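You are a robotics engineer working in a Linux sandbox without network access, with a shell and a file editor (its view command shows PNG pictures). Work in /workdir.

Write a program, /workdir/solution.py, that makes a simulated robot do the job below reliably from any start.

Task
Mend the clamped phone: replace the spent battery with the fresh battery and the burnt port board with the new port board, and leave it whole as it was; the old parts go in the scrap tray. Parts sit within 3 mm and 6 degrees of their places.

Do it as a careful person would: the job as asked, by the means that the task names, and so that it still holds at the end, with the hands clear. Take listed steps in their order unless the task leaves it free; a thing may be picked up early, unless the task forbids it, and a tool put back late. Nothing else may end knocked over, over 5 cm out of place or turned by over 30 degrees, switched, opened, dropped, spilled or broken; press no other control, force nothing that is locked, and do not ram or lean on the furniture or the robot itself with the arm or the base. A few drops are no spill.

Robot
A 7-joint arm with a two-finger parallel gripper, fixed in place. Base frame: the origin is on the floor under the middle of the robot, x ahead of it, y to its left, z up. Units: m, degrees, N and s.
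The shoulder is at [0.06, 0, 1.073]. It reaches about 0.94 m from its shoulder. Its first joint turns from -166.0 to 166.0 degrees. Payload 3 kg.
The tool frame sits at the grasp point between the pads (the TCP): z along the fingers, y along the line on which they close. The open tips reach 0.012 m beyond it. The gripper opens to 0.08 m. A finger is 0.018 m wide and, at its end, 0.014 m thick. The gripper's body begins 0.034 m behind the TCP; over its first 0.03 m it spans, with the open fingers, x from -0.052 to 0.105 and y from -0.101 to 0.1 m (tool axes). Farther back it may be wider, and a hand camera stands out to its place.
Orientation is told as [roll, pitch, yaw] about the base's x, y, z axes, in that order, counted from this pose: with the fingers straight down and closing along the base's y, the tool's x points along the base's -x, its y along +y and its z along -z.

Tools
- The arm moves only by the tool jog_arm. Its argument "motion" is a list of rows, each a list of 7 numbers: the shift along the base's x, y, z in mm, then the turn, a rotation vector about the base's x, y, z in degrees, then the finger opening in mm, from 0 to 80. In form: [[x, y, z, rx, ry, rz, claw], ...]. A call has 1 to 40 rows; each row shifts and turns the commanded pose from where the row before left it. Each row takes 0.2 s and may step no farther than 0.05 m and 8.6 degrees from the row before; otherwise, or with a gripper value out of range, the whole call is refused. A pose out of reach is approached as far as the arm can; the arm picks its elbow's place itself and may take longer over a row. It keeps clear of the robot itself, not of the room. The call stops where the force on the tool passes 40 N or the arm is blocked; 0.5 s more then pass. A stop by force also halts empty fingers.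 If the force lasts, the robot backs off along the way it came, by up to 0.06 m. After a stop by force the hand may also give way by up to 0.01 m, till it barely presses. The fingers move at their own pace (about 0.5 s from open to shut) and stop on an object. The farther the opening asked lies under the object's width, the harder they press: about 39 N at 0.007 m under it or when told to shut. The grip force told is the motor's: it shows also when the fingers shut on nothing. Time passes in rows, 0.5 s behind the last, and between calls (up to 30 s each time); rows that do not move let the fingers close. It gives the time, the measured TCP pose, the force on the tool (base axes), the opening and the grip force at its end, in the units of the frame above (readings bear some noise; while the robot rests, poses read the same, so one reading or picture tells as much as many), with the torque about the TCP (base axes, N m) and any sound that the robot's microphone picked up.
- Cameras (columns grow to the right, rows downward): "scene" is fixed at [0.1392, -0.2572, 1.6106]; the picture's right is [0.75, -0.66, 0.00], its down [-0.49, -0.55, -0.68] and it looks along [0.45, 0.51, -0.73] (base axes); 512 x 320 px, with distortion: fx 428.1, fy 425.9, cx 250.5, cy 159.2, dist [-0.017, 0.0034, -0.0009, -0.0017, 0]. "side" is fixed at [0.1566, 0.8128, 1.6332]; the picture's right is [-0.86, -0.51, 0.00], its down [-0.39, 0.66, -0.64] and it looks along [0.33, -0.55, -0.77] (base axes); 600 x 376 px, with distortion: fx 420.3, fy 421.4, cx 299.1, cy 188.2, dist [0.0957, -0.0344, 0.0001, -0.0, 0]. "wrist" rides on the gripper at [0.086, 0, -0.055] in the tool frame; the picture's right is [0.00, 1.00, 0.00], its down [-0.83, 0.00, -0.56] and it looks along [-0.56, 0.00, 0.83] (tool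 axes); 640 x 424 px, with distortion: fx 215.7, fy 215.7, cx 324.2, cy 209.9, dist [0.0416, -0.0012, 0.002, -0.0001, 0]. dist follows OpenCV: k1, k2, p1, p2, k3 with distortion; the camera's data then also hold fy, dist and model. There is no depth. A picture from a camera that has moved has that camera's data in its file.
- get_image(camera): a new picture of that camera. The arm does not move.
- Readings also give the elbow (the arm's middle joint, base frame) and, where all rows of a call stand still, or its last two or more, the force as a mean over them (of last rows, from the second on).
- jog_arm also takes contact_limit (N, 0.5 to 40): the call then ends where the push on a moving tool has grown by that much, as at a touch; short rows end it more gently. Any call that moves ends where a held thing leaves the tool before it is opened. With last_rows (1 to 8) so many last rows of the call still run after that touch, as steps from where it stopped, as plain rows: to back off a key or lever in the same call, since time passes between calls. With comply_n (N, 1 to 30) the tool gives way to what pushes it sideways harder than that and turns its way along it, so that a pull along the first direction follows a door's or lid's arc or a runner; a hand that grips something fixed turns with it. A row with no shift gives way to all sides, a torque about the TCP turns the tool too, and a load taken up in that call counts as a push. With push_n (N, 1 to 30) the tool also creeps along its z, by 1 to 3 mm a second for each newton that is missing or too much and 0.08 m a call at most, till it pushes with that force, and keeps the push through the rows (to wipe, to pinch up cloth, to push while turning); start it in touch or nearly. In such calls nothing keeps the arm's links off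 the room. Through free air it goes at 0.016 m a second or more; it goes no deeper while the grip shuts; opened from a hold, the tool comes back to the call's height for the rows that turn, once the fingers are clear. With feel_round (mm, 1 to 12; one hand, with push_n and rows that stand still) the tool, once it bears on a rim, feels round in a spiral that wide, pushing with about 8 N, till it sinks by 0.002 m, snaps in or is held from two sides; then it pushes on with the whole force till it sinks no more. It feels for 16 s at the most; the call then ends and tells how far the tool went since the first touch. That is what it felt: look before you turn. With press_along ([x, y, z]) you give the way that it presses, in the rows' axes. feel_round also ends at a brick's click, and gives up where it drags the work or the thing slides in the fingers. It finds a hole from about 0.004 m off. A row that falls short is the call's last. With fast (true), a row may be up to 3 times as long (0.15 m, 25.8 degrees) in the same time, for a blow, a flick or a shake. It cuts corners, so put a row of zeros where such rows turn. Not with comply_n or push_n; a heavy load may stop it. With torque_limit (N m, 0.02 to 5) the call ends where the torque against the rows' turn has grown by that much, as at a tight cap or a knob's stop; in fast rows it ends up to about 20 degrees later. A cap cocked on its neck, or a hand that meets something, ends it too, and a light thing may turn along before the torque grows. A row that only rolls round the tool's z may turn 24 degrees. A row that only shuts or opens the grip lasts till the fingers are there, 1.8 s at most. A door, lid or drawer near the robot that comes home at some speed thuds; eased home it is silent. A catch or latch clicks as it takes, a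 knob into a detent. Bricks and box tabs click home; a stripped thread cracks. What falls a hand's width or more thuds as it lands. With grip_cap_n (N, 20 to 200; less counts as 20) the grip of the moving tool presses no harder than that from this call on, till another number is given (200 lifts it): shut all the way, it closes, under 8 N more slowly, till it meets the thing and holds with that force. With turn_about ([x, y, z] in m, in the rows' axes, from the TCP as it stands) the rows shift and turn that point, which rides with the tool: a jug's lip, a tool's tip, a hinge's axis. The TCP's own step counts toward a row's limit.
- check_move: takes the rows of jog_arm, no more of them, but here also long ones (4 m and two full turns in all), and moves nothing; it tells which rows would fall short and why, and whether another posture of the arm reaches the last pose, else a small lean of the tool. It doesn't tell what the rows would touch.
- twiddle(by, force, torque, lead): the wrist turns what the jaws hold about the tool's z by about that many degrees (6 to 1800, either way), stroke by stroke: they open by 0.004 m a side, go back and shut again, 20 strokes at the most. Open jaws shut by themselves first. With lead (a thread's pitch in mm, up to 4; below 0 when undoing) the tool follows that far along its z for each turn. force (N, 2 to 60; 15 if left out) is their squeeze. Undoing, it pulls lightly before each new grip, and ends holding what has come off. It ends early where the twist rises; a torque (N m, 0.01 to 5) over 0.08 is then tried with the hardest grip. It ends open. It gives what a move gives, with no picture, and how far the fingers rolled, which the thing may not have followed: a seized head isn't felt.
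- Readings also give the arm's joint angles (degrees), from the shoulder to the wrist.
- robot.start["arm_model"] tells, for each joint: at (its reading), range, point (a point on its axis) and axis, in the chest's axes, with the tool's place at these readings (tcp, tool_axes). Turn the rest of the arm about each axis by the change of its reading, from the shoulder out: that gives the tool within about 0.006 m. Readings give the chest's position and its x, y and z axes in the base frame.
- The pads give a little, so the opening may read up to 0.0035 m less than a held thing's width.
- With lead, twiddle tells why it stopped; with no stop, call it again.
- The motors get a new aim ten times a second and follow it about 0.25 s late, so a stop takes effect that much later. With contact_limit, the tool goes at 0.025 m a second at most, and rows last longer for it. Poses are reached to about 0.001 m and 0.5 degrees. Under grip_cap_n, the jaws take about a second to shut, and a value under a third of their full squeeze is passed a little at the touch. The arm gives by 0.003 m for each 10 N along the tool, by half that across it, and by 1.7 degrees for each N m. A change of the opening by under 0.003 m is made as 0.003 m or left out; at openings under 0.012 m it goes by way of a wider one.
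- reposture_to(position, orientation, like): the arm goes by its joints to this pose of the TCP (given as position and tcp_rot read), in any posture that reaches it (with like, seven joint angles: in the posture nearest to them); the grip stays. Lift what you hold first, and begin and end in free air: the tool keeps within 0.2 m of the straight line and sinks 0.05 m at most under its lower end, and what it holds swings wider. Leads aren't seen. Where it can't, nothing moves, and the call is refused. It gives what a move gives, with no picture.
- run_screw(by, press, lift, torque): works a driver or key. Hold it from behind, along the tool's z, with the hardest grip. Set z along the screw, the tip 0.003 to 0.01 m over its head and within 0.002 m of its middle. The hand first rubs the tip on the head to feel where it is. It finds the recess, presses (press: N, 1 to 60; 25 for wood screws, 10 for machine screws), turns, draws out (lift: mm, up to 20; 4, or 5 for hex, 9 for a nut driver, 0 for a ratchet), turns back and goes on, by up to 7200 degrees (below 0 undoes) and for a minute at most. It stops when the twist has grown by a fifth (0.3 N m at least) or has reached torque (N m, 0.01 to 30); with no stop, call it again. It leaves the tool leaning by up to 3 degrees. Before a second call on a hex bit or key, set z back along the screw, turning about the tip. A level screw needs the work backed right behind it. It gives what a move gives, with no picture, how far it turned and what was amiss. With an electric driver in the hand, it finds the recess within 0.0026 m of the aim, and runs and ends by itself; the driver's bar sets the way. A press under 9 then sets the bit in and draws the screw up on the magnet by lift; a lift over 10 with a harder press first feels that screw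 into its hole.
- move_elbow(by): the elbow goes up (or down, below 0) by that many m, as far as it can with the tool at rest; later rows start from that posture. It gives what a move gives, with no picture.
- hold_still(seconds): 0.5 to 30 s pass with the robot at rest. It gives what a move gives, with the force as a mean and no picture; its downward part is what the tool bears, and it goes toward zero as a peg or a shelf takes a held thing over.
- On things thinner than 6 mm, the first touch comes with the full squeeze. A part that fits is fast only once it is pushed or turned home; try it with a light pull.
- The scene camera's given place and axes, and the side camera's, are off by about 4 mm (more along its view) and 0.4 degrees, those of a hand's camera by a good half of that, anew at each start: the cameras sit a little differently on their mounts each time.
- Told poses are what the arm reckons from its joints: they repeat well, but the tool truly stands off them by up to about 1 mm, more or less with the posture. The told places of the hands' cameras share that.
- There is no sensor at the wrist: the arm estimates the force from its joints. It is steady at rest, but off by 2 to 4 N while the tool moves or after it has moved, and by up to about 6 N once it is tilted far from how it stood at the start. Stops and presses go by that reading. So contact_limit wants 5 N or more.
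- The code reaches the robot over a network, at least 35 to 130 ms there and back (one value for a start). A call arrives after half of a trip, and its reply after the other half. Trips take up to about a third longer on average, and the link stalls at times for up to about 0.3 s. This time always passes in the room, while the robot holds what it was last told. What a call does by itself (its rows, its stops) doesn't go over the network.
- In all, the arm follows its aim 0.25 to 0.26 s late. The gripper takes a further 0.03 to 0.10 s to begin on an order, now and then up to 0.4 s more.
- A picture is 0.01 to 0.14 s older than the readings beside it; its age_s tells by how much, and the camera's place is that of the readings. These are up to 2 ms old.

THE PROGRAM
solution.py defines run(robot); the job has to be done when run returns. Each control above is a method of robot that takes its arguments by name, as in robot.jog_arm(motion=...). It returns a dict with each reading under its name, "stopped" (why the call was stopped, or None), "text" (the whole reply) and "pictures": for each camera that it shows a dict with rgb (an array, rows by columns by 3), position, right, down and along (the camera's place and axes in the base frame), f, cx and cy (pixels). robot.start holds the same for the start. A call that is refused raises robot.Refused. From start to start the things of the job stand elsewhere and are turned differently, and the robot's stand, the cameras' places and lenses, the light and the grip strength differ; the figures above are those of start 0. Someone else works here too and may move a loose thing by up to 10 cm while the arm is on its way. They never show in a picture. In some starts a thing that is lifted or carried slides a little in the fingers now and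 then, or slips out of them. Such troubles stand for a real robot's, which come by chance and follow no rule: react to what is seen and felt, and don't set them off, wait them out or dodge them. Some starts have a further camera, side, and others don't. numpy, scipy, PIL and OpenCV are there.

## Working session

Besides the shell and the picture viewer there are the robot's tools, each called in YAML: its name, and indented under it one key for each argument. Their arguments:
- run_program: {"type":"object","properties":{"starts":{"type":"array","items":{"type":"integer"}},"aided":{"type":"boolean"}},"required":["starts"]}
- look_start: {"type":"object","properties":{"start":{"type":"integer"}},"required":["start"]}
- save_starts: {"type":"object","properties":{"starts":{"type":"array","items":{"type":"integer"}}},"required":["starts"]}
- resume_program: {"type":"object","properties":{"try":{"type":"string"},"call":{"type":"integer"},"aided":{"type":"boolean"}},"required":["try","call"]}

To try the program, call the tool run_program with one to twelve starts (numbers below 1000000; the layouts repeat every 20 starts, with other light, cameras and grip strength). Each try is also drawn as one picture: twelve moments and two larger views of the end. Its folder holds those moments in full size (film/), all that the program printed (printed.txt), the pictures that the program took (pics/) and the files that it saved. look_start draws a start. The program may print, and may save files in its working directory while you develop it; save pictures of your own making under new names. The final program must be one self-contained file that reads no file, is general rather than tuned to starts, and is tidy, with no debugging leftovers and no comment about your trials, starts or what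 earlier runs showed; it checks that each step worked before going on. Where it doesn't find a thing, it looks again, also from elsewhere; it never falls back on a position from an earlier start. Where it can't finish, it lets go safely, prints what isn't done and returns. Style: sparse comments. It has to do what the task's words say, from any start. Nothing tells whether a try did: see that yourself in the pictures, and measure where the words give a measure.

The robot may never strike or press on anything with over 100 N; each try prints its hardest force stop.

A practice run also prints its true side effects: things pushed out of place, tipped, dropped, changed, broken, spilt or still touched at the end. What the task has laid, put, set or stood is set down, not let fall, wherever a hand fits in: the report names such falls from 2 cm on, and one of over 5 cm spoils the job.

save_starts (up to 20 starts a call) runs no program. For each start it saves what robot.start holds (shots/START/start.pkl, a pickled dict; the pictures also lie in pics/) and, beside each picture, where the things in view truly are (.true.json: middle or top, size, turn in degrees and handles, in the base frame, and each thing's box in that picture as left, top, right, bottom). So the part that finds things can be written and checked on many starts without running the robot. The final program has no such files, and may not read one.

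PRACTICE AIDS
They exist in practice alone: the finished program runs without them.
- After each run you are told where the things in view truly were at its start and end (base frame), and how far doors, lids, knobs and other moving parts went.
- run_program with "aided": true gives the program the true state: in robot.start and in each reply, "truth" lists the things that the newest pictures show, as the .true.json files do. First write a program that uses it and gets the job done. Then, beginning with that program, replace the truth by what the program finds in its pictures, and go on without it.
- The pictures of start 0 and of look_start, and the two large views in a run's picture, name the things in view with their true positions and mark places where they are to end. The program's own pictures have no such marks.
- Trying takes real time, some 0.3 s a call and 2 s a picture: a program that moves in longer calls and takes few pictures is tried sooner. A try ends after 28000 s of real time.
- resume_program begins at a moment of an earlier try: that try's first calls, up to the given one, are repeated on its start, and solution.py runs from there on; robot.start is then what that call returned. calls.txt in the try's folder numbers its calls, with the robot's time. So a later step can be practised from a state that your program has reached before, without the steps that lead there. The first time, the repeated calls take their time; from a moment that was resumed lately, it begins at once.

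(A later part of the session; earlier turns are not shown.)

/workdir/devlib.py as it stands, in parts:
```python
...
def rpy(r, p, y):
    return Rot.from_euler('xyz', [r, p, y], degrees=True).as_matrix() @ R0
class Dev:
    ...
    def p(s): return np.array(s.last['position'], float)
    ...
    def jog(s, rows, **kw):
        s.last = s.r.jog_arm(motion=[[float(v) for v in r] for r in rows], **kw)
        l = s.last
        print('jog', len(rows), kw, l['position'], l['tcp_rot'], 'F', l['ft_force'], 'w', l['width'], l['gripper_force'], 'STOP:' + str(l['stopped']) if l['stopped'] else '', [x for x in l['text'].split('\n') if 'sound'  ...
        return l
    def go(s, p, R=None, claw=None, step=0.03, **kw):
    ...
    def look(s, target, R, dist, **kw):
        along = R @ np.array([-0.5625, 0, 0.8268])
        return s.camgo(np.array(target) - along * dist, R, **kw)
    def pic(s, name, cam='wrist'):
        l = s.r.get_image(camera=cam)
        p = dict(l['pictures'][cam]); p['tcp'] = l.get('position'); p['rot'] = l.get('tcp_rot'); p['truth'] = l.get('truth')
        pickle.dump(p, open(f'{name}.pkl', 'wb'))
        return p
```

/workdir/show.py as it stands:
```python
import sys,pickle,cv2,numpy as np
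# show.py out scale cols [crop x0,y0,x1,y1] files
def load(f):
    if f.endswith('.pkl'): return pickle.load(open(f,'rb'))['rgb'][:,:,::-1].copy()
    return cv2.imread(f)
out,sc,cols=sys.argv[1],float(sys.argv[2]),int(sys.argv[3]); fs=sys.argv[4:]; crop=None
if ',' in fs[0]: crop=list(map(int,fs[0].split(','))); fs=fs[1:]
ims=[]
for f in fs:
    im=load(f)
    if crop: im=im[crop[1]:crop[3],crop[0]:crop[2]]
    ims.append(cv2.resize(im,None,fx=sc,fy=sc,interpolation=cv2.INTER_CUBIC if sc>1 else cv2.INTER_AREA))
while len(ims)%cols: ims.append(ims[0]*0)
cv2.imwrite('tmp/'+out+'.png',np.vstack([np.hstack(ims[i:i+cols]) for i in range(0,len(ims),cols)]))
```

View /workdir/tmp/b.png

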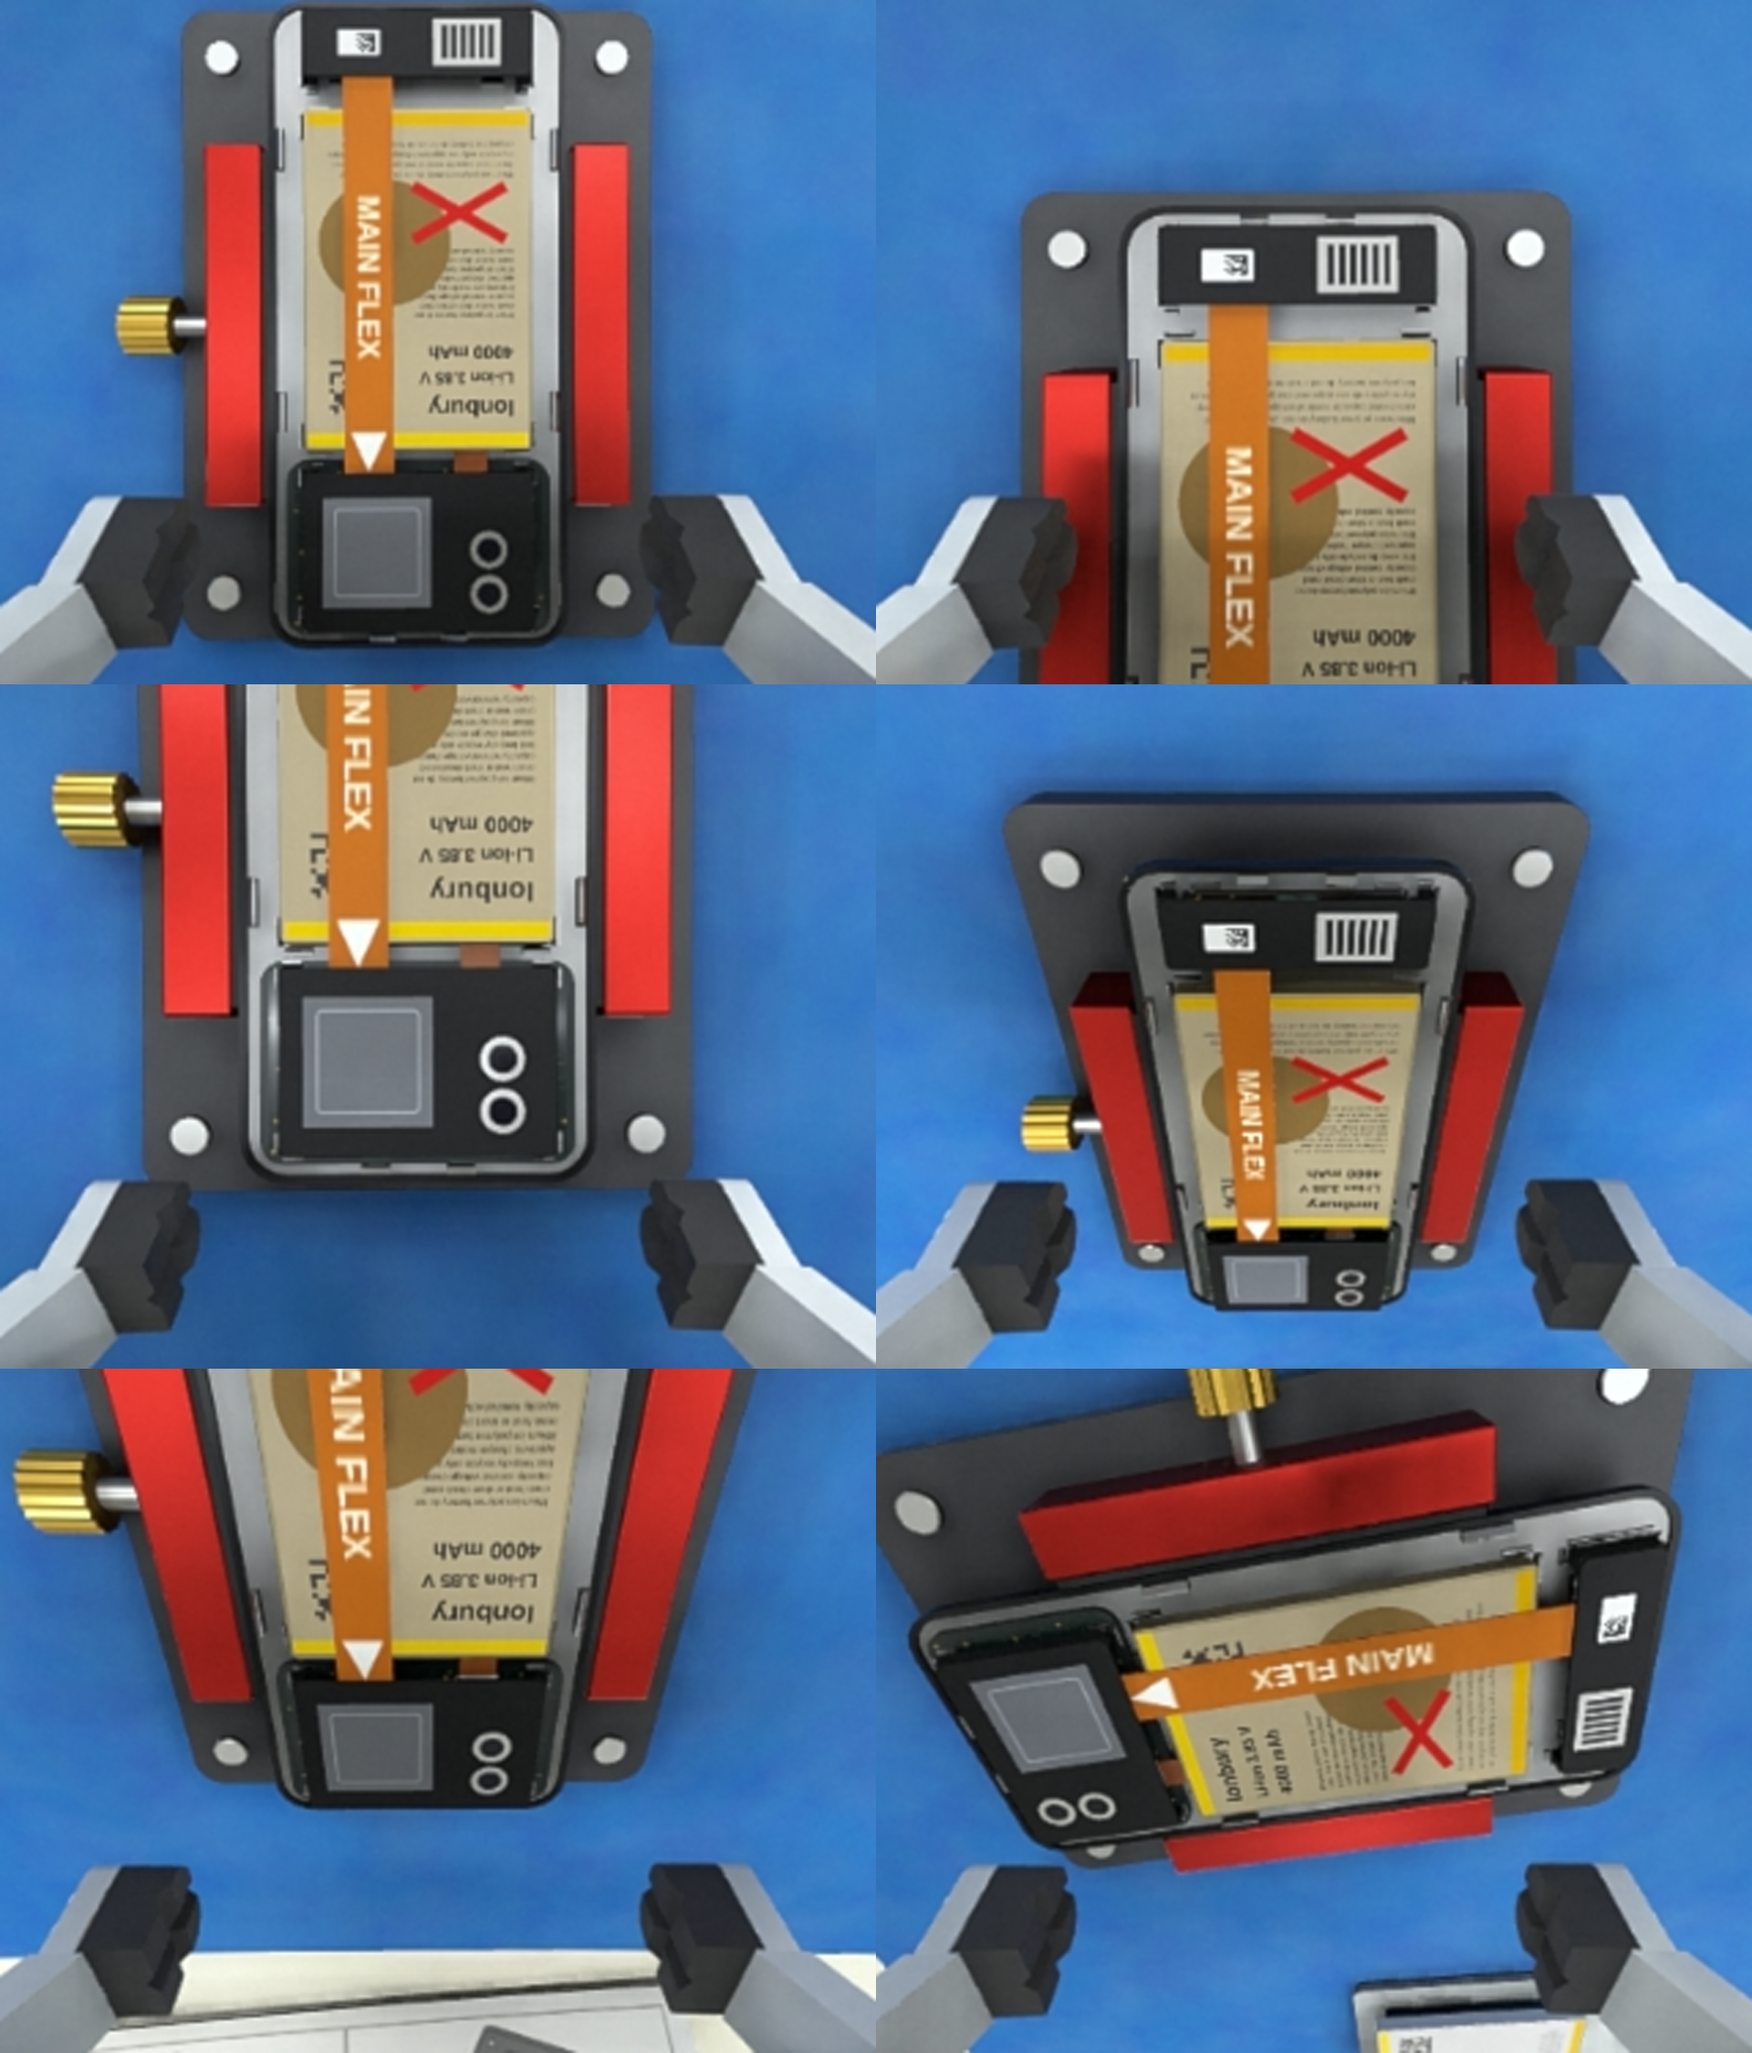

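View /workdir/tmp/a.png

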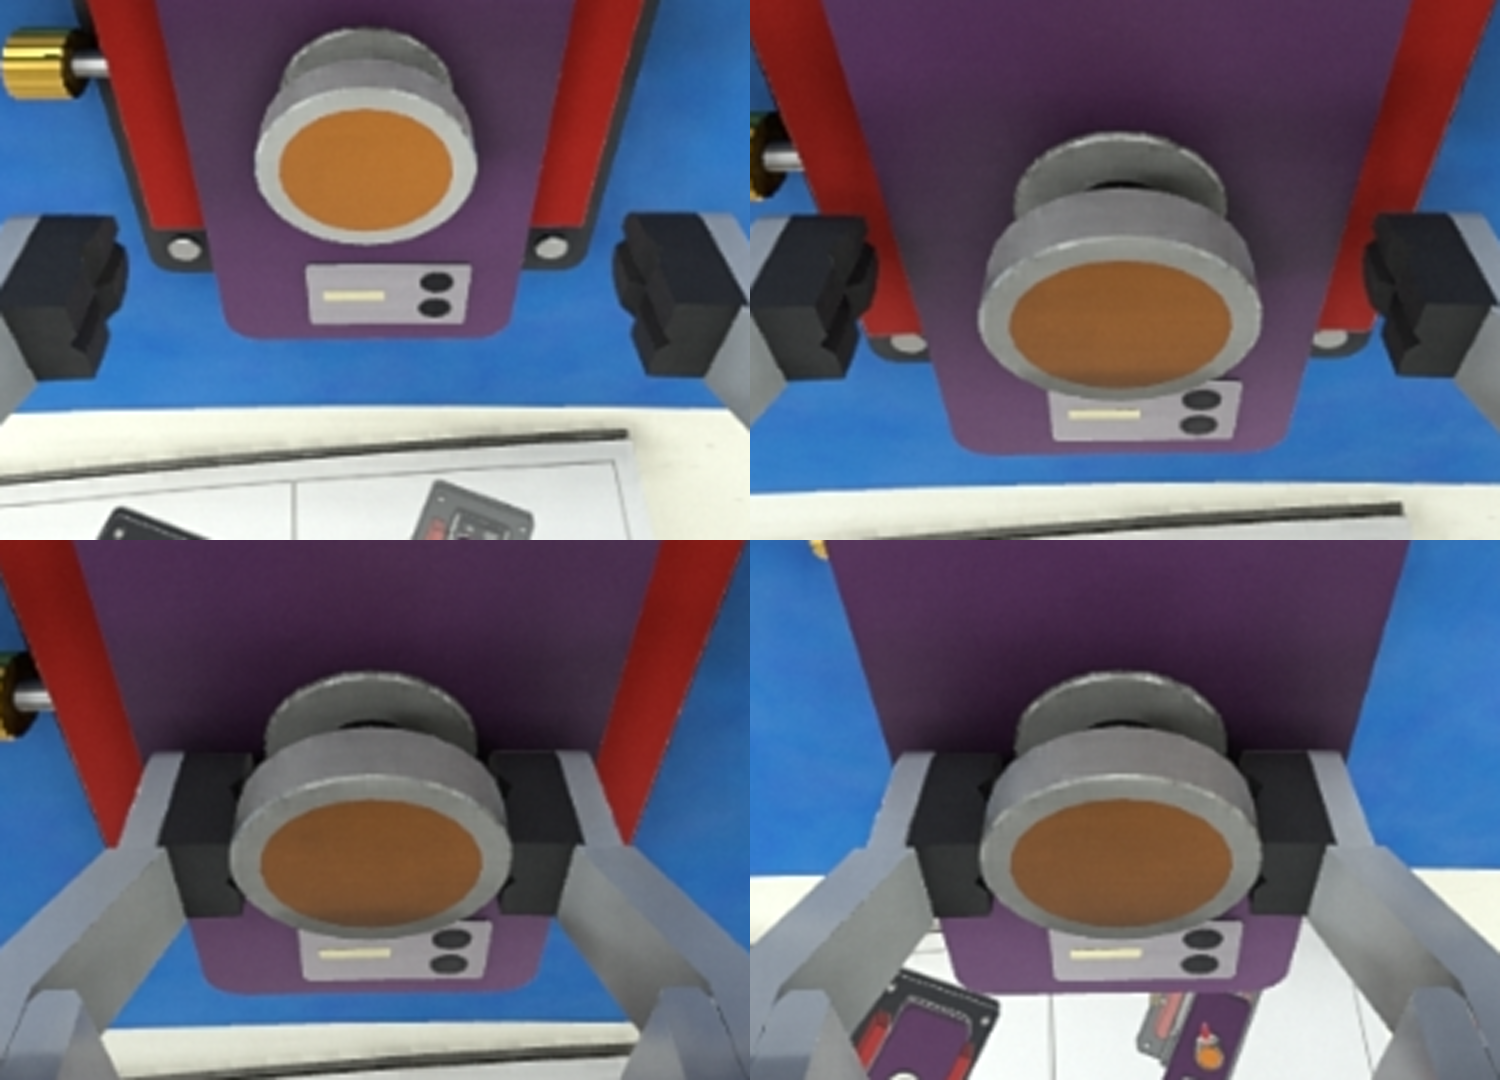

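```bash
cd /workdir; cat runs/003_start0/calls.txt | cut -c1-150 | sed -n 1,26p; cat >> devlib.py <<'E'
def touch(d, p, R, claw, z0, z1, lim=5):
    d.go([p[0],p[1],z0+0.02],R,claw=claw)
    d.go([p[0],p[1],z0],R)
    d.go([p[0],p[1],z0],R)
    f0=d.last['ft_force']
    n=int((z0-z1)/0.0005)
    d.jog([[0,0,-0.5,0,0,0,d.claw]]*n,contact_limit=lim)
    print('TOUCH',p,claw,d.last['position'],d.last['ft_force'],f0,d.last['torque'])
def views(d,c,tag,which=(0,1,2,3,4,5,6)):
    c=np.array(c)
    vs=[(c,rpy(0,34,0),0.15),(c+[-0.06,0,0],rpy(0,34,0),0.125),(c+[0.05,0,0],rpy(0,34,0),0.125),(c+[-0.06,0,0],rpy(0,0,0),0.125),(c+[0.04,0,0],rpy(0,0,0),0.125),(c,rpy(0,0,80),0.13),(c,rpy(0,0,-90),0.13)]
    for k in which:
        d.look(*vs[k]); p=d.pic(f'{tag}{k}')
    return p
def truth(d,name=None):
    t=d.pic('tmp')['truth']
    for x in t:
        if name is None or name in x['name']: print('   T',x)
E
cat > body.py <<'E'
def run(robot):
    d = Dev(robot); d.claw=80
    R=rpy(0,0,0)
    d.go([0.65,0.2,0.85],R)
    touch(d,[0.65,0.2],R,62,0.795,0.776); d.pic('s0')
    d.jog([[0,0,1.5,0,0,0,62]])
    d.claw=0; d.jog([[0,0,0,0,0,0,0]]); d.pic('s1')
    for i in range(5):
        d.jog([[0,0,1,0,0,0,0]]*2)
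    d.go([0.65,0.2,0.83]); d.pic('s2'); truth(d,'shield')
    d.go([0.65,0.05,0.83])
    touch(d,[0.65,0.05],R,0,0.765,0.748)
    d.claw=64; d.jog([[0,0,0,0,0,0,64]]); truth(d,'shield')
    d.go([0.65,0.05,0.83])
    d.go([0.527,0.2,0.83])
    touch(d,[0.527,0.2],R,62,0.795,0.776); d.pic('l0')
    d.jog([[0,0,1.5,0,0,0,62]])
    d.claw=0; d.jog([[0,0,0,0,0,0,0]]); d.pic('l1')
    for i in range(5):
        d.jog([[0,0,1,0,0,0,0]]*2)
    d.go([0.527,0.2,0.83]); d.pic('l2'); truth(d,'loud')
    d.go([0.527,0.05,0.83])
    touch(d,[0.527,0.05],R,0,0.765,0.748)
    d.claw=64; d.jog([[0,0,0,0,0,0,64]]); truth(d,'loud')
    d.go([0.527,0.05,0.83],claw=80)
    d.go([0.527,0.2,0.85])
    views(d,[0.595,0.2,0.772],'v')
    truth(d)
E
cat devlib.py body.py > solution.py
```

```text
1 3.8 s jog_arm
2 5.0 s jog_arm
3 5.1 s get_image
4 6.9 s jog_arm
5 7.0 s get_image
6 8.2 s jog_arm
7 8.4 s get_image
8 9.4 s jog_arm
9 10.4 s jog_arm
10 11.4 s jog_arm
11 12.4 s jog_arm
12 13.4 s jog_arm
13 14.4 s jog_arm
14 15.5 s jog_arm
15 15.6 s get_image
16 18.0 s jog_arm
17 19.2 s jog_arm
18 20.8 s jog_arm
19 22.3 s jog_arm
20 23.7 s jog_arm
21 26.1 s jog_arm
22 26.2 s get_image
23 27.4 s jog_arm
24 27.5 s get_image
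25 29.0 s jog_arm
26 29.1 s get_image
```

resume_program:
  try: "runs/003_start0"
  call: 20
  aided: true

```text
start 0: the program ran to its end; ended at 108 s after 66 calls; force stops 0; side effects: none; picture: runs/004_start0/film.png
truly, at the start (base frame, m): new port board middle [0.474, 0.408, 0.757], turned -93.0 degrees; fresh battery middle [0.558, 0.404, 0.757], turned -93.0 degrees; purple back cover middle [0.595, 0.2, 0.784], turned -90.0 degrees; scrap top [0.575, 0.552, 0.746], turned 0.0 degrees
truly, at the end (base frame, m): new port board middle [0.474, 0.408, 0.757], turned -93.0 degrees; fresh battery middle [0.558, 0.404, 0.757], turned -93.0 degrees; flex cable middle [0.583, 0.188, 0.773], turned -90.0 degrees; shield cover middle [0.651, 0.05, 0.744], turned -90.0 degrees; loudspeaker middle [0.527, 0.05, 0.746], turned -90.0 degrees; purple back cover middle [0.595, -0.05, 0.756], turned -90.0 degrees; spent battery middle [0.589, 0.2, 0.772], turned -90.0 degrees; burnt port board middle [0.526, 0.2, 0.772], turned -90.0 degrees; scrap top [0.575, 0.552, 0.746], turned 0.0 degrees; spares board middle [0.531, 0.405, 0.748], turned -93.0 degrees; phone leaflet middle [0.926, 0.113, 0.873], turned -82.0 degrees; scrap tray middle [0.575, 0.552, 0.752], turned 0.0 degrees
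7, 0.0499, 0.8298] [-0.1, -0.1, 0.0] F [-0.4, 1.2, -1.5] w 0.0799 0.1  []
jog 6 {} [0.5271, 0.2004, 0.8503] [-0.3, 0.0, -0.1] F [-0.3, 0.6, -0.2] w 0.0799 0.1  []
jog 5 {} [0.6356, 0.1999, 0.8281] [0.3, 33.9, 0.2] F [-1.5, -0.4, -1.0] w 0.0799 0.0  []
jog 3 {} [0.5747, 0.1991, 0.803] [0.0, 34.0, -0.4] F [0.3, 0.5, 0.2] w 0.0799 0.0  []
jog 4 {} [0.6853, 0.201, 0.8041] [-0.2, 33.9, 0.0] F [-0.8, 0.0, -0.9] w 0.0799 0.0  []
jog 5 {} [0.5506, 0.199, 0.8199] [0.0, -0.1, 0.4] F [0.9, -0.1, 0.0] w 0.0799 0.1  []
jog 4 {} [0.651, 0.2005, 0.8204] [-0.1, 0.1, -0.1] F [-1.8, 0.4, 0.6] w 0.0799 0.1  []
jog 12 {} [0.597, 0.2128, 0.8244] [0.1, 0.0, 79.9] F [-0.5, 0.0, -0.5] w 0.0799 0.1  []
jog 25 {} [0.5942, 0.1875, 0.8239] [0.0, 0.3, -90.4] F [-0.2, 0.2, -0.3] w 0.0799 0.0  []
   T {'name': 'new port board', 'centre': [0.474, 0.408, 0.757], 'size': [0.044, 0.013, 0.006], 'yaw': -93.0, 'tilt': 0, 'foot_top_z': [0.754, 0.759]}
   T {'name': 'fresh battery', 'centre': [0.558, 0.404, 0.757], 'size': [0.056, 0.094, 0.005], 'yaw': -93.0, 'tilt': 0, 'foot_top_z': [0.754, 0.759]}
   T {'name': 'flex cable', 'centre': [0.583, 0.188, 0.773], 'size': [0.014, 0.117, 0.004], 'yaw': -90.0, 'tilt': 0, 'foot_top_z': [0.771, 0.775]}
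   T {'name': 'shield cover', 'centre': [0.651, 0.05, 0.744], 'size': [0.056, 0.038, 0.005], 'yaw': -90.0, 'tilt': 0, 'foot_top_z': [0.742, 0.747]}
   T {'name': 'loudspeaker', 'centre': [0.527, 0.05, 0.746], 'size': [0.056, 0.016, 0.007], 'yaw': -90.0, 'tilt': 0, 'foot_top_z': [0.742, 0.749]}
   T {'name': 'purple back cover', 'centre': [0.595, -0.05, 0.756], 'size': [0.075, 0.162, 0.028], 'yaw': -90.0, 'tilt': 0, 'foot_top_z': [0.742, 0.77]}
   T {'name': 'spent battery', 'centre': [0.589, 0.2, 0.772], 'size': [0.056, 0.094, 0.005], 'yaw': -90.0, 'tilt': 0, 'foot_top_z': [0.769, 0.774]}
   T {'name': 'burnt port board', 'centre': [0.526, 0.2, 0.772], 'size': [0.044, 0.013, 0.006], 'yaw': -90.0, 'tilt': 0, 'foot_top_z': [0.769, 0.775]}
   T {'name': 'scrap', 'top': [0.575, 0.552, 0.746], 'size': [0.144, 0.134], 'yaw': 0.0}
   T {'name': 'spares board', 'centre': [0.531, 0.405, 0.748], 'size': [0.072, 0.143, 0.012], 'yaw': -93.0, 'tilt': 0, 'foot_top_z': [0.742, 0.754]}
   T {'name': 'phone leaflet', 'centre': [0.926, 0.113, 0.873], 'size': [0.42, 0.193, 0.265], 'yaw': -82.0, 'tilt': 0, 'foot_top_z': [0.74, 1.005]}
   T {'name': 'scrap tray', 'centre': [0.575, 0.552, 0.752], 'size': [0.15, 0.14, 0.02], 'yaw': 0.0, 'tilt': 0, 'foot_top_z': [0.742, 0.762]}
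```

```bash
cd /workdir; R=runs/004_start0; grep -v "T {" $R/printed.txt | head -48 | cut -c1-135; python3 show.py b 3 2 190,110,460,330 $R/v{1,2,3,4,5,6}.pkl;  python3 show.py a 2.5 3 200,220,450,380 $R/{s,l}{0,1,2}.pkl
```

```text
jog 9 {} [0.6501, 0.1998, 0.8504] [-0.2, -0.2, 0.1] F [-1.7, -0.2, -0.3] w 0.0796 0.0  []
jog 2 {} [0.6502, 0.2002, 0.8152] [0.3, 0.1, 0.2] F [-0.9, -0.6, 0.3] w 0.0615 0.2  []
jog 1 {} [0.6502, 0.1992, 0.795] [0.0, 0.0, -0.4] F [0.3, -0.5, 0.3] w 0.0615 0.0  []
jog 1 {} [0.6505, 0.2003, 0.7949] [-0.2, 0.0, 0.1] F [-0.6, -0.6, -0.1] w 0.0615 0.1  []
jog 38 {'contact_limit': 5} [0.65, 0.2008, 0.7832] [-0.1, 0.0, 0.1] F [-1.3, 0.7, 0.1] w 0.0615 0.2 STOP:stopped in row 28: the force o
TOUCH [0.65, 0.2] 62 [0.65, 0.2008, 0.7832] [-1.3, 0.7, 0.1] [-0.6, -0.6, -0.1] [-0.08, -0.17, 0.12]
jog 1 {} [0.6501, 0.201, 0.7846] [-0.2, -0.1, 0.1] F [-1.2, 0.7, -0.2] w 0.0615 0.1  []
jog 1 {} [0.65, 0.2, 0.7844] [-0.3, -0.1, 0.1] F [1.5, -0.6, -0.6] w 0.0551 39.3  []
jog 2 {} [0.65, 0.2, 0.7844] [-0.3, -0.1, 0.1] F [3.5, 0.1, -4.5] w 0.0551 39.4  []
jog 2 {} [0.6488, 0.2008, 0.7879] [-0.2, -0.1, 0.1] F [0.1, 0.5, -0.2] w 0.0551 39.0  ['heard: pop']
jog 2 {} [0.6493, 0.2008, 0.7905] [-0.2, -0.1, 0.1] F [-0.7, 0.5, -1.3] w 0.0551 38.9  []
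jog 2 {} [0.6497, 0.201, 0.7931] [-0.2, -0.1, 0.1] F [-0.7, 1.2, -1.1] w 0.0551 38.4  []
jog 2 {} [0.6495, 0.2009, 0.7944] [-0.2, -0.1, 0.1] F [-0.8, 1.0, -1.7] w 0.0551 39.3  []
jog 2 {} [0.6503, 0.2002, 0.8299] [-0.2, 0.0, 0.1] F [-1.0, -0.1, -1.1] w 0.0551 39.3  []
jog 6 {} [0.6503, 0.0505, 0.8298] [-0.2, -0.1, 0.1] F [-1.6, 1.8, -0.4] w 0.0551 38.7  []
jog 2 {} [0.6503, 0.0491, 0.7857] [0.0, 0.2, 0.1] F [0.1, 0.1, -0.4] w 0.0551 38.9  []
jog 1 {} [0.6495, 0.0501, 0.7647] [0.1, 0.2, 0.0] F [-1.6, 0.7, -0.2] w 0.0551 39.5  []
jog 1 {} [0.6502, 0.0503, 0.7648] [-0.2, -0.2, 0.1] F [-1.7, 0.3, -0.1] w 0.0551 39.0  []
jog 34 {'contact_limit': 5} [0.6504, 0.05, 0.7549] [-0.2, -0.1, 0.0] F [-1.0, -1.2, 1.0] w 0.0551 39.1 STOP:stopped in row 25: the forc
TOUCH [0.65, 0.05] 0 [0.6504, 0.05, 0.7549] [-1.0, -1.2, 1.0] [-1.7, 0.3, -0.1] [0.28, 0.03, -0.05]
jog 1 {} [0.6505, 0.05, 0.7548] [-0.2, -0.2, 0.0] F [-1.1, -1.1, 0.8] w 0.0643 0.2  []
jog 3 {} [0.6487, 0.0501, 0.8298] [-0.2, -0.2, 0.0] F [-1.1, -0.2, -0.5] w 0.0643 0.1  []
jog 7 {} [0.5281, 0.1997, 0.8302] [-0.3, -0.3, 0.0] F [-1.1, -0.4, -0.8] w 0.0643 0.0  []
jog 1 {} [0.5267, 0.2004, 0.8149] [0.1, 0.2, 0.0] F [-0.1, 0.2, -0.6] w 0.0612 0.1  []
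jog 1 {} [0.527, 0.1995, 0.7947] [0.1, 0.2, 0.0] F [-0.7, 1.1, -0.1] w 0.0612 0.0  []
jog 1 {} [0.5271, 0.2, 0.7955] [0.1, -0.3, 0.0] F [-0.4, 0.7, -0.3] w 0.0612 0.0  []
jog 38 {'contact_limit': 5} [0.5274, 0.2002, 0.7823] [0.1, -0.3, 0.0] F [-1.3, 0.0, 1.2] w 0.0609 0.1 STOP:stopped in row 31: the force
TOUCH [0.527, 0.2] 62 [0.5274, 0.2002, 0.7823] [-1.3, 0.0, 1.2] [-0.4, 0.7, -0.3] [-0.04, -0.16, 0.03]
jog 1 {} [0.5276, 0.2001, 0.7836] [0.1, -0.3, 0.0] F [-1.0, 0.4, -0.3] w 0.0612 0.0  []
jog 1 {} [0.5276, 0.1999, 0.7836] [0.1, -0.4, -0.1] F [1.2, -1.4, -0.5] w 0.0551 38.7  []
jog 2 {} [0.5271, 0.2, 0.7859] [0.0, -0.3, 0.0] F [0.5, -0.6, -0.4] w 0.0551 39.1  ['heard: pop']
jog 2 {} [0.527, 0.2005, 0.7881] [0.1, -0.3, 0.0] F [-0.4, -0.4, -1.3] w 0.0551 38.9  []
jog 2 {} [0.5272, 0.2002, 0.7895] [0.1, -0.3, 0.0] F [-0.4, 0.2, -1.0] w 0.0551 39.1  []
jog 2 {} [0.527, 0.2001, 0.7917] [0.1, -0.3, 0.0] F [-0.5, 0.2, -2.0] w 0.0551 38.9  []
jog 2 {} [0.5267, 0.2001, 0.794] [0.1, -0.3, -0.1] F [-1.2, -0.5, -1.4] w 0.0551 39.1  []
jog 2 {} [0.5276, 0.2, 0.83] [0.1, -0.3, -0.1] F [-0.3, 0.0, 0.1] w 0.0551 39.0  []
jog 6 {} [0.5265, 0.0505, 0.8298] [0.1, -0.3, 0.0] F [-0.9, 0.6, -0.4] w 0.0551 39.6  []
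jog 2 {} [0.5277, 0.0496, 0.7848] [0.1, -0.1, 0.1] F [-0.6, 0.7, -0.2] w 0.0551 38.9  []
jog 1 {} [0.5266, 0.0501, 0.7654] [-0.1, 0.2, 0.0] F [-0.4, 1.0, -0.3] w 0.0551 39.0  []
jog 1 {} [0.5271, 0.0495, 0.7645] [-0.1, 0.2, 0.0] F [-1.7, 0.4, -0.2] w 0.0551 38.9  []
jog 34 {'contact_limit': 5} [0.5274, 0.0502, 0.7565] [-0.1, 0.2, 0.0] F [-1.3, -0.4, 1.7] w 0.0551 39.2 STOP:stopped in row 22: the for
TOUCH [0.527, 0.05] 0 [0.5274, 0.0502, 0.7565] [-1.3, -0.4, 1.7] [-1.7, 0.4, -0.2] [0.0, -0.18, 0.11]
jog 1 {} [0.5274, 0.0501, 0.7565] [0.2, -0.2, 0.0] F [-0.8, -0.5, 0.3] w 0.0643 0.0  []
jog 3 {} [0.5267, 0.0499, 0.8298] [-0.1, -0.1, 0.0] F [-0.4, 1.2, -1.5] w 0.0799 0.1  []
jog 6 {} [0.5271, 0.2004, 0.8503] [-0.3, 0.0, -0.1] F [-0.3, 0.6, -0.2] w 0.0799 0.1  []
jog 5 {} [0.6356, 0.1999, 0.8281] [0.3, 33.9, 0.2] F [-1.5, -0.4, -1.0] w 0.0799 0.0  []
jog 3 {} [0.5747, 0.1991, 0.803] [0.0, 34.0, -0.4] F [0.3, 0.5, 0.2] w 0.0799 0.0  []
jog 4 {} [0.6853, 0.201, 0.8041] [-0.2, 33.9, 0.0] F [-0.8, 0.0, -0.9] w 0.0799 0.0  []
```

View /workdir/tmp/b.png

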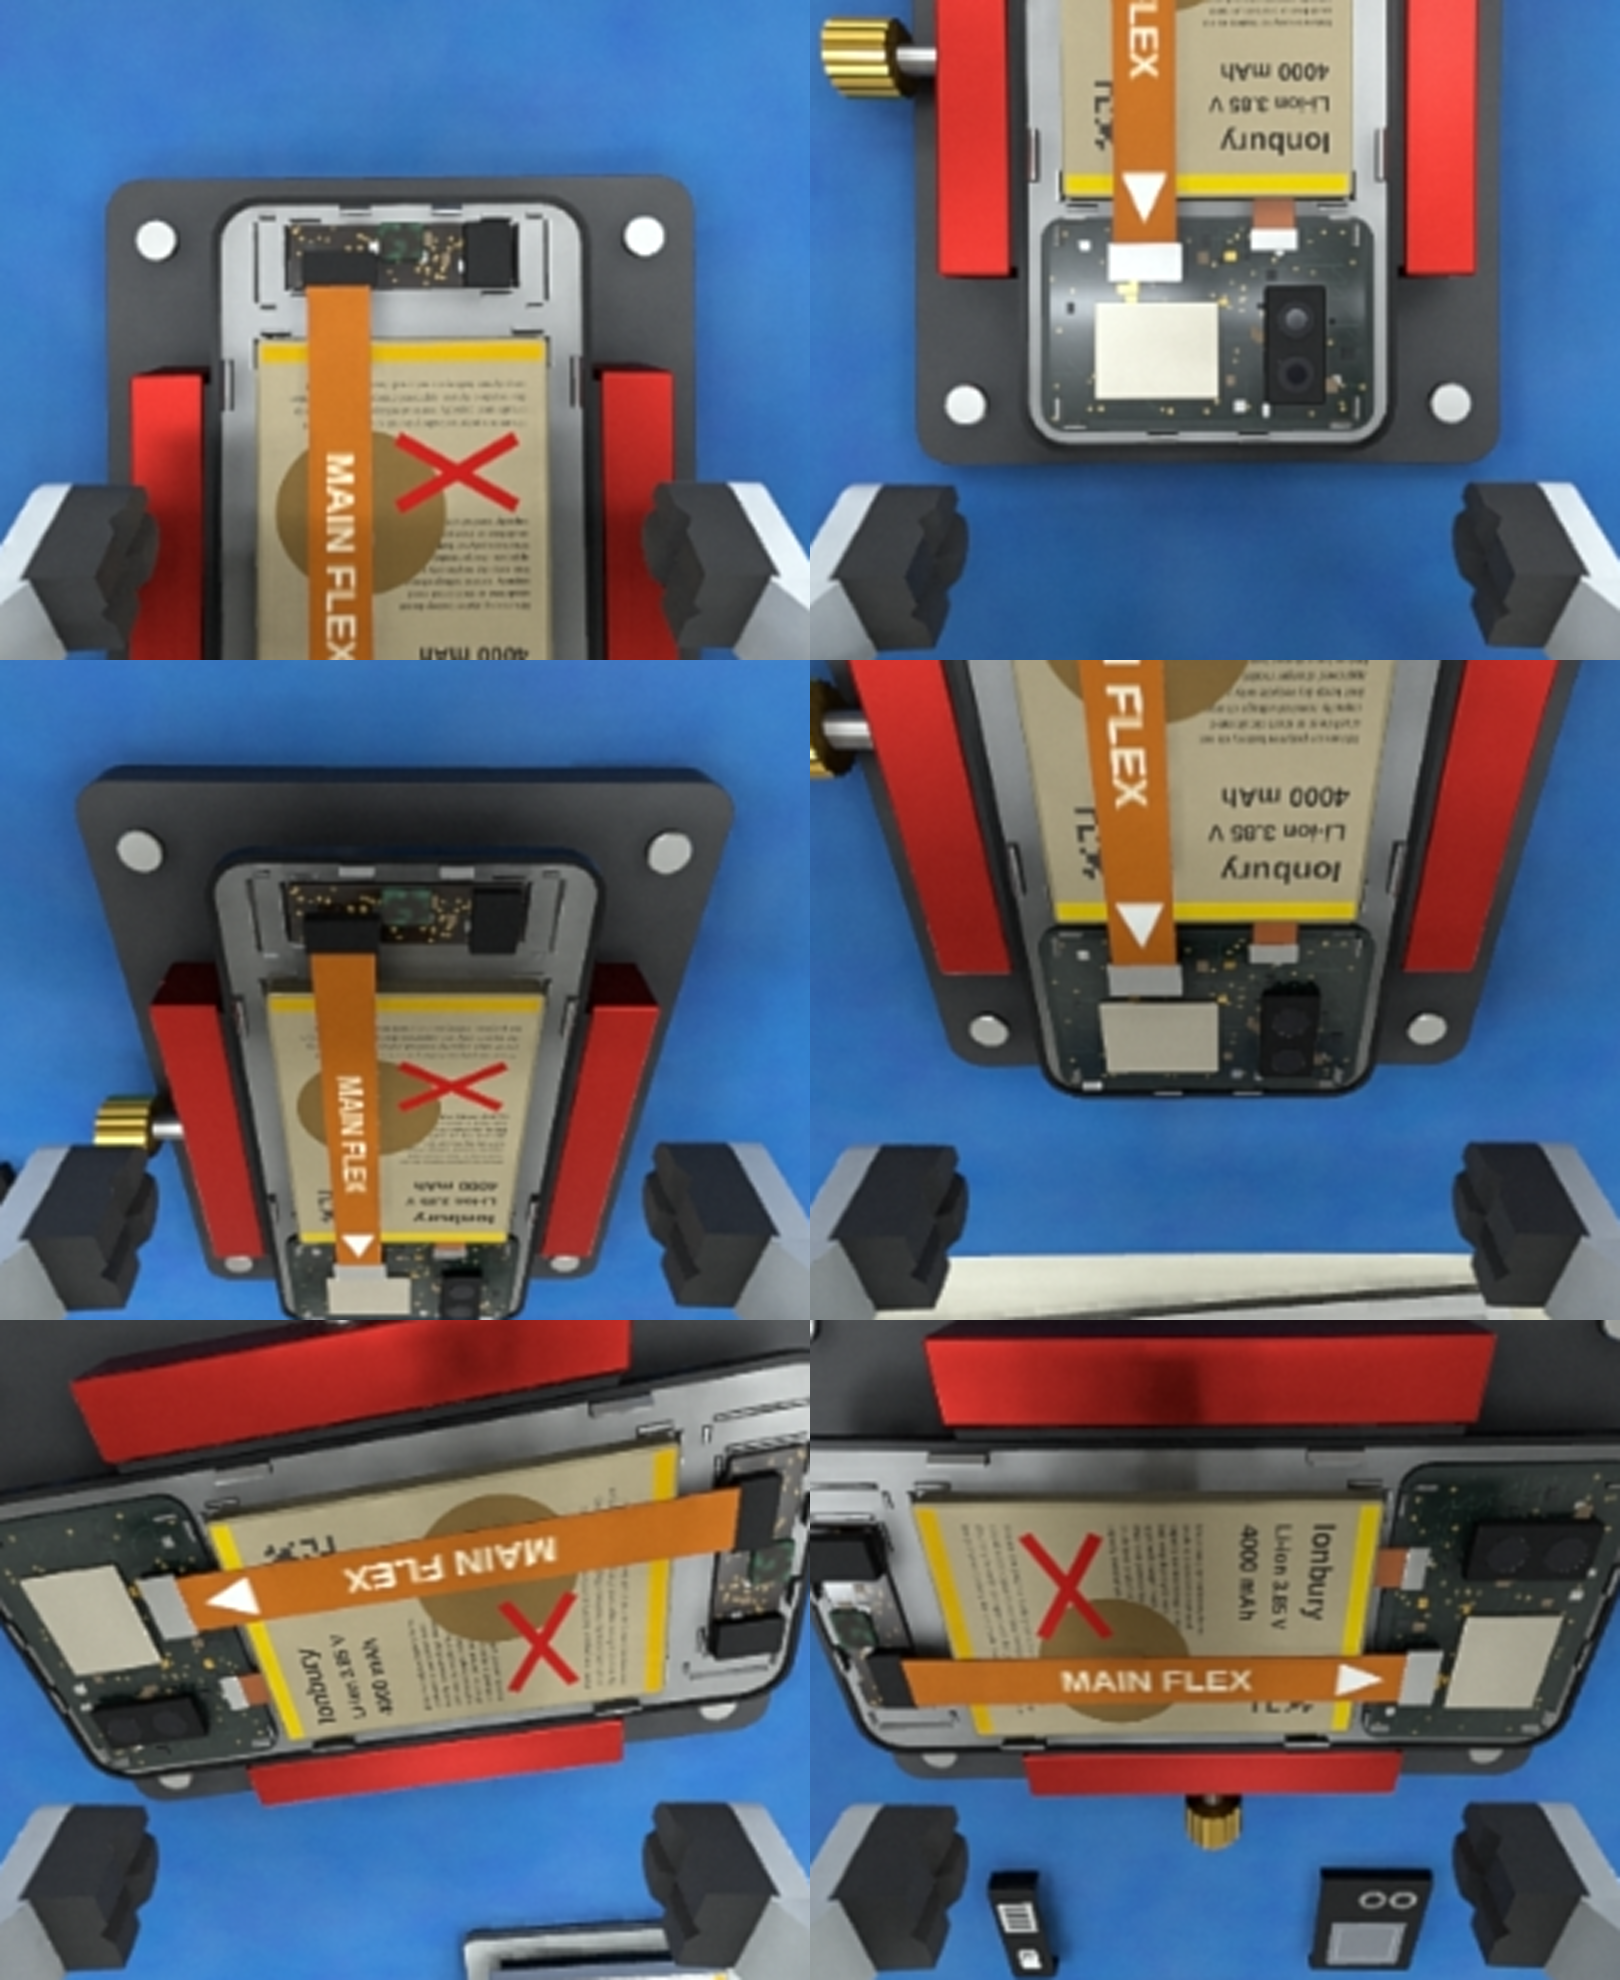

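View /workdir/tmp/a.png

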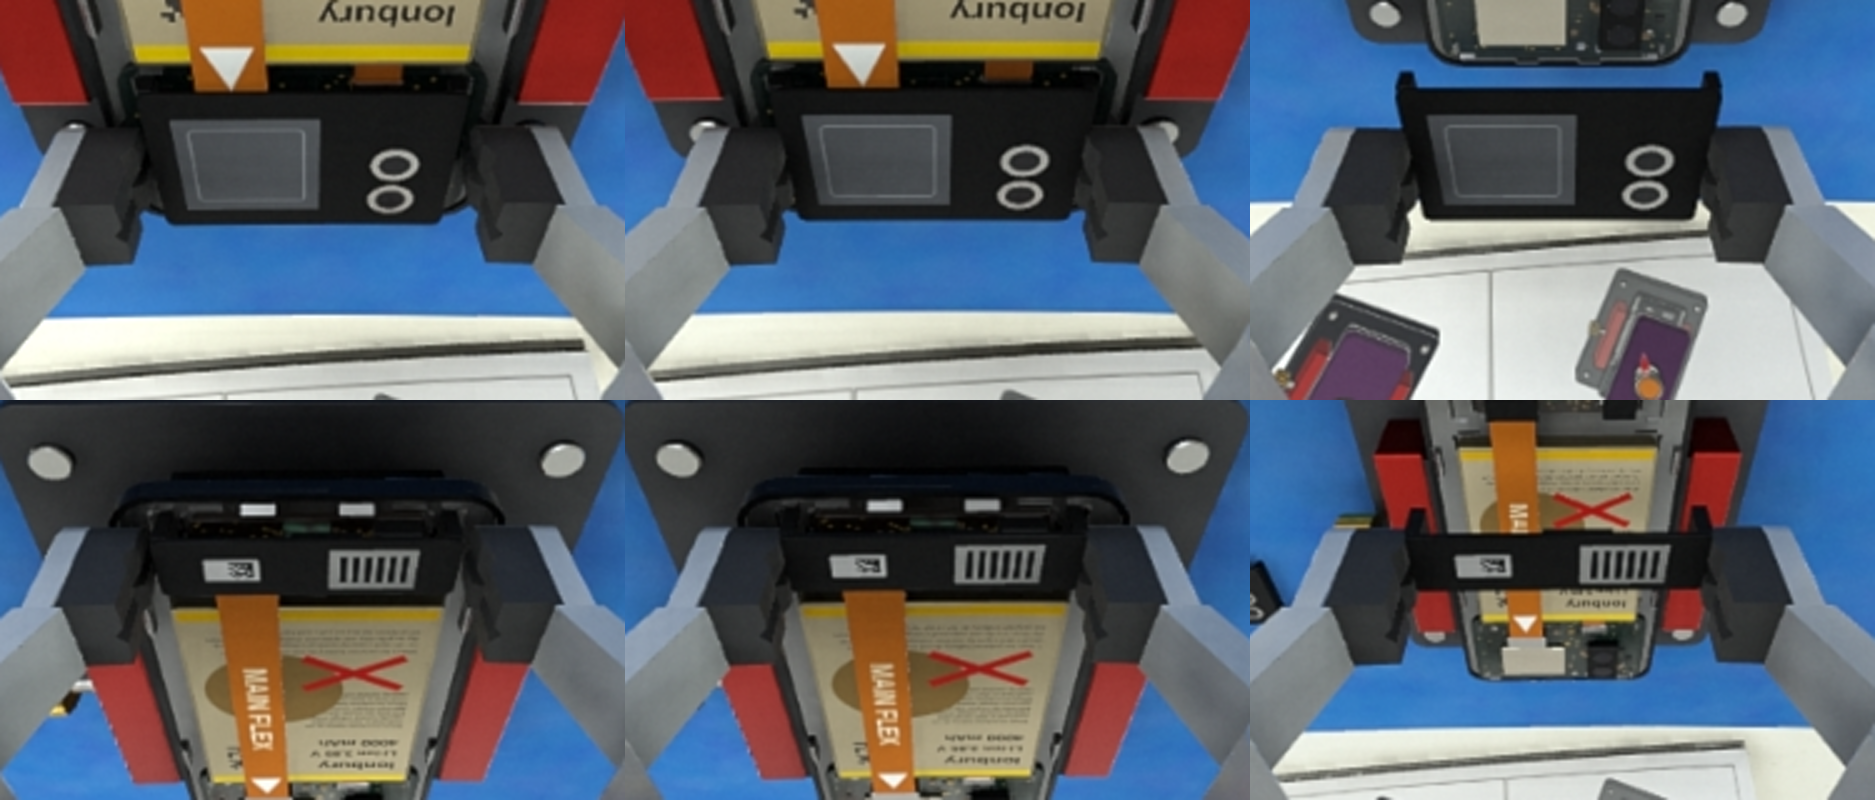

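```bash
cd /workdir; tail -22 runs/004_start0/calls.txt | tr '\n' ';'; cat > body.py <<'E'
def run(robot):
    d = Dev(robot); d.claw=24
    R=rpy(0,0,0)
    d.go([0.583,0.188,0.83],R)
    touch(d,[0.583,0.188],R,24,0.795,0.776); d.pic('f0')
    d.claw=0; d.jog([[0,0,0,0,0,0,0]]); d.pic('f1')
    for i in range(5):
        d.jog([[0,0,1,0,0,0,0]]*2)
    d.go([0.583,0.188,0.83]); d.pic('f2'); truth(d,'flex')
    d.pic('f3','scene');d.pic('f4','side')
E
cat devlib.py body.py > solution.py
```

```text
65 80.7 s jog_arm;66 81.5 s jog_arm;67 86.4 s jog_arm;68 87.8 s jog_arm;69 87.9 s get_image;70 89.1 s jog_arm;71 90.9 s jog_arm;72 92.6 s jog_arm;73 92.7 s get_image;74 94.0 s jog_arm;75 94.1 s get_image;76 95.5 s jog_arm;77 95.6 s get_image;78 97.5 s jog_arm;79 97.6 s get_image;80 99.2 s jog_arm;81 99.3 s get_image;82 102.3 s jog_arm;83 102.4 s get_image;84 108.0 s jog_arm;85 108.2 s get_image;86 108.3 s get_image;
```

resume_program:
  try: "runs/004_start0"
  call: 72
  aided: true

```text
start 0: the program ran to its end; ended at 109 s after 18 calls; force stops 0; side effects: none; picture: runs/005_start0/film.png
truly, at the start (base frame, m): new port board middle [0.474, 0.408, 0.757], turned -93.0 degrees; fresh battery middle [0.558, 0.404, 0.757], turned -93.0 degrees; purple back cover middle [0.595, 0.2, 0.784], turned -90.0 degrees; scrap top [0.575, 0.552, 0.746], turned 0.0 degrees
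truly, at the end (base frame, m): new port board middle [0.474, 0.408, 0.757], turned -93.0 degrees; fresh battery middle [0.558, 0.404, 0.757], turned -93.0 degrees; flex cable middle [0.583, 0.188, 0.773], turned -90.0 degrees; shield cover middle [0.651, 0.05, 0.744], turned -90.0 degrees; loudspeaker middle [0.527, 0.05, 0.746], turned -90.0 degrees; purple back cover middle [0.595, -0.05, 0.756], turned -90.0 degrees; spent battery middle [0.589, 0.2, 0.772], turned -90.0 degrees; burnt port board middle [0.526, 0.2, 0.772], turned -90.0 degrees; scrap top [0.575, 0.552, 0.746], turned 0.0 degrees; spares board middle [0.531, 0.405, 0.748], turned -93.0 degrees; phone leaflet middle [0.926, 0.113, 0.873], turned -82.0 degrees; scrap tray middle [0.575, 0.552, 0.752], turned 0.0 degrees
jog 5 {} [0.5826, 0.1874, 0.8299] [0.0, -0.1, -0.3] F [-0.4, 0.2, -0.7] w 0.0241 0.0  []
jog 1 {} [0.5837, 0.1885, 0.8154] [0.0, -0.1, 0.2] F [-1.0, 0.2, 0.5] w 0.0241 0.2  []
jog 1 {} [0.5826, 0.187, 0.7951] [-0.1, 0.0, -0.3] F [-2.0, 0.4, 0.2] w 0.0241 0.0  []
jog 1 {} [0.5833, 0.1888, 0.7951] [0.3, 0.4, 0.2] F [-1.7, -0.2, 0.0] w 0.0241 0.1  []
jog 38 {'contact_limit': 5} [0.5829, 0.1884, 0.7864] [0.2, 0.4, 0.2] F [-1.5, 0.1, 2.3] w 0.0241 0.7 STOP:stopped in row 18: the force on the tool changed by as much as was asked; the commanded pose now lies on the row's line, as far along as the tool got []
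TOUCH [0.583, 0.188] 24 [0.5829, 0.1884, 0.7864] [-1.5, 0.1, 2.3] [-1.7, -0.2, 0.0] [-0.1, -0.26, 0.06]
jog 1 {} [0.583, 0.1884, 0.7873] [0.2, 0.3, 0.2] F [-1.4, 0.0, 2.0] w 0.0 30.2  []
jog 2 {} [0.583, 0.1887, 0.7881] [0.2, 0.4, 0.2] F [-0.5, 0.0, -0.3] w 0.0 29.4  []
jog 2 {} [0.583, 0.1888, 0.7905] [0.2, 0.4, 0.2] F [-0.7, 0.6, -0.4] w 0.0 30.7  []
jog 2 {} [0.5832, 0.1885, 0.7926] [0.2, 0.4, 0.2] F [-1.0, 0.8, -0.6] w 0.0 30.3  []
jog 2 {} [0.5832, 0.1886, 0.794] [0.2, 0.4, 0.2] F [-0.7, 0.8, -0.7] w 0.0 29.7  []
jog 2 {} [0.5831, 0.1889, 0.796] [0.2, 0.4, 0.2] F [-1.0, -0.1, -1.4] w 0.0 29.9  []
jog 2 {} [0.5826, 0.1874, 0.8302] [0.2, 0.4, 0.2] F [-0.8, 0.8, -0.8] w 0.0 29.9  []
   T {'name': 'flex cable', 'centre': [0.583, 0.188, 0.773], 'size': [0.014, 0.117, 0.004], 'yaw': -90.0, 'tilt': 0, 'foot_top_z': [0.771, 0.775]}
```

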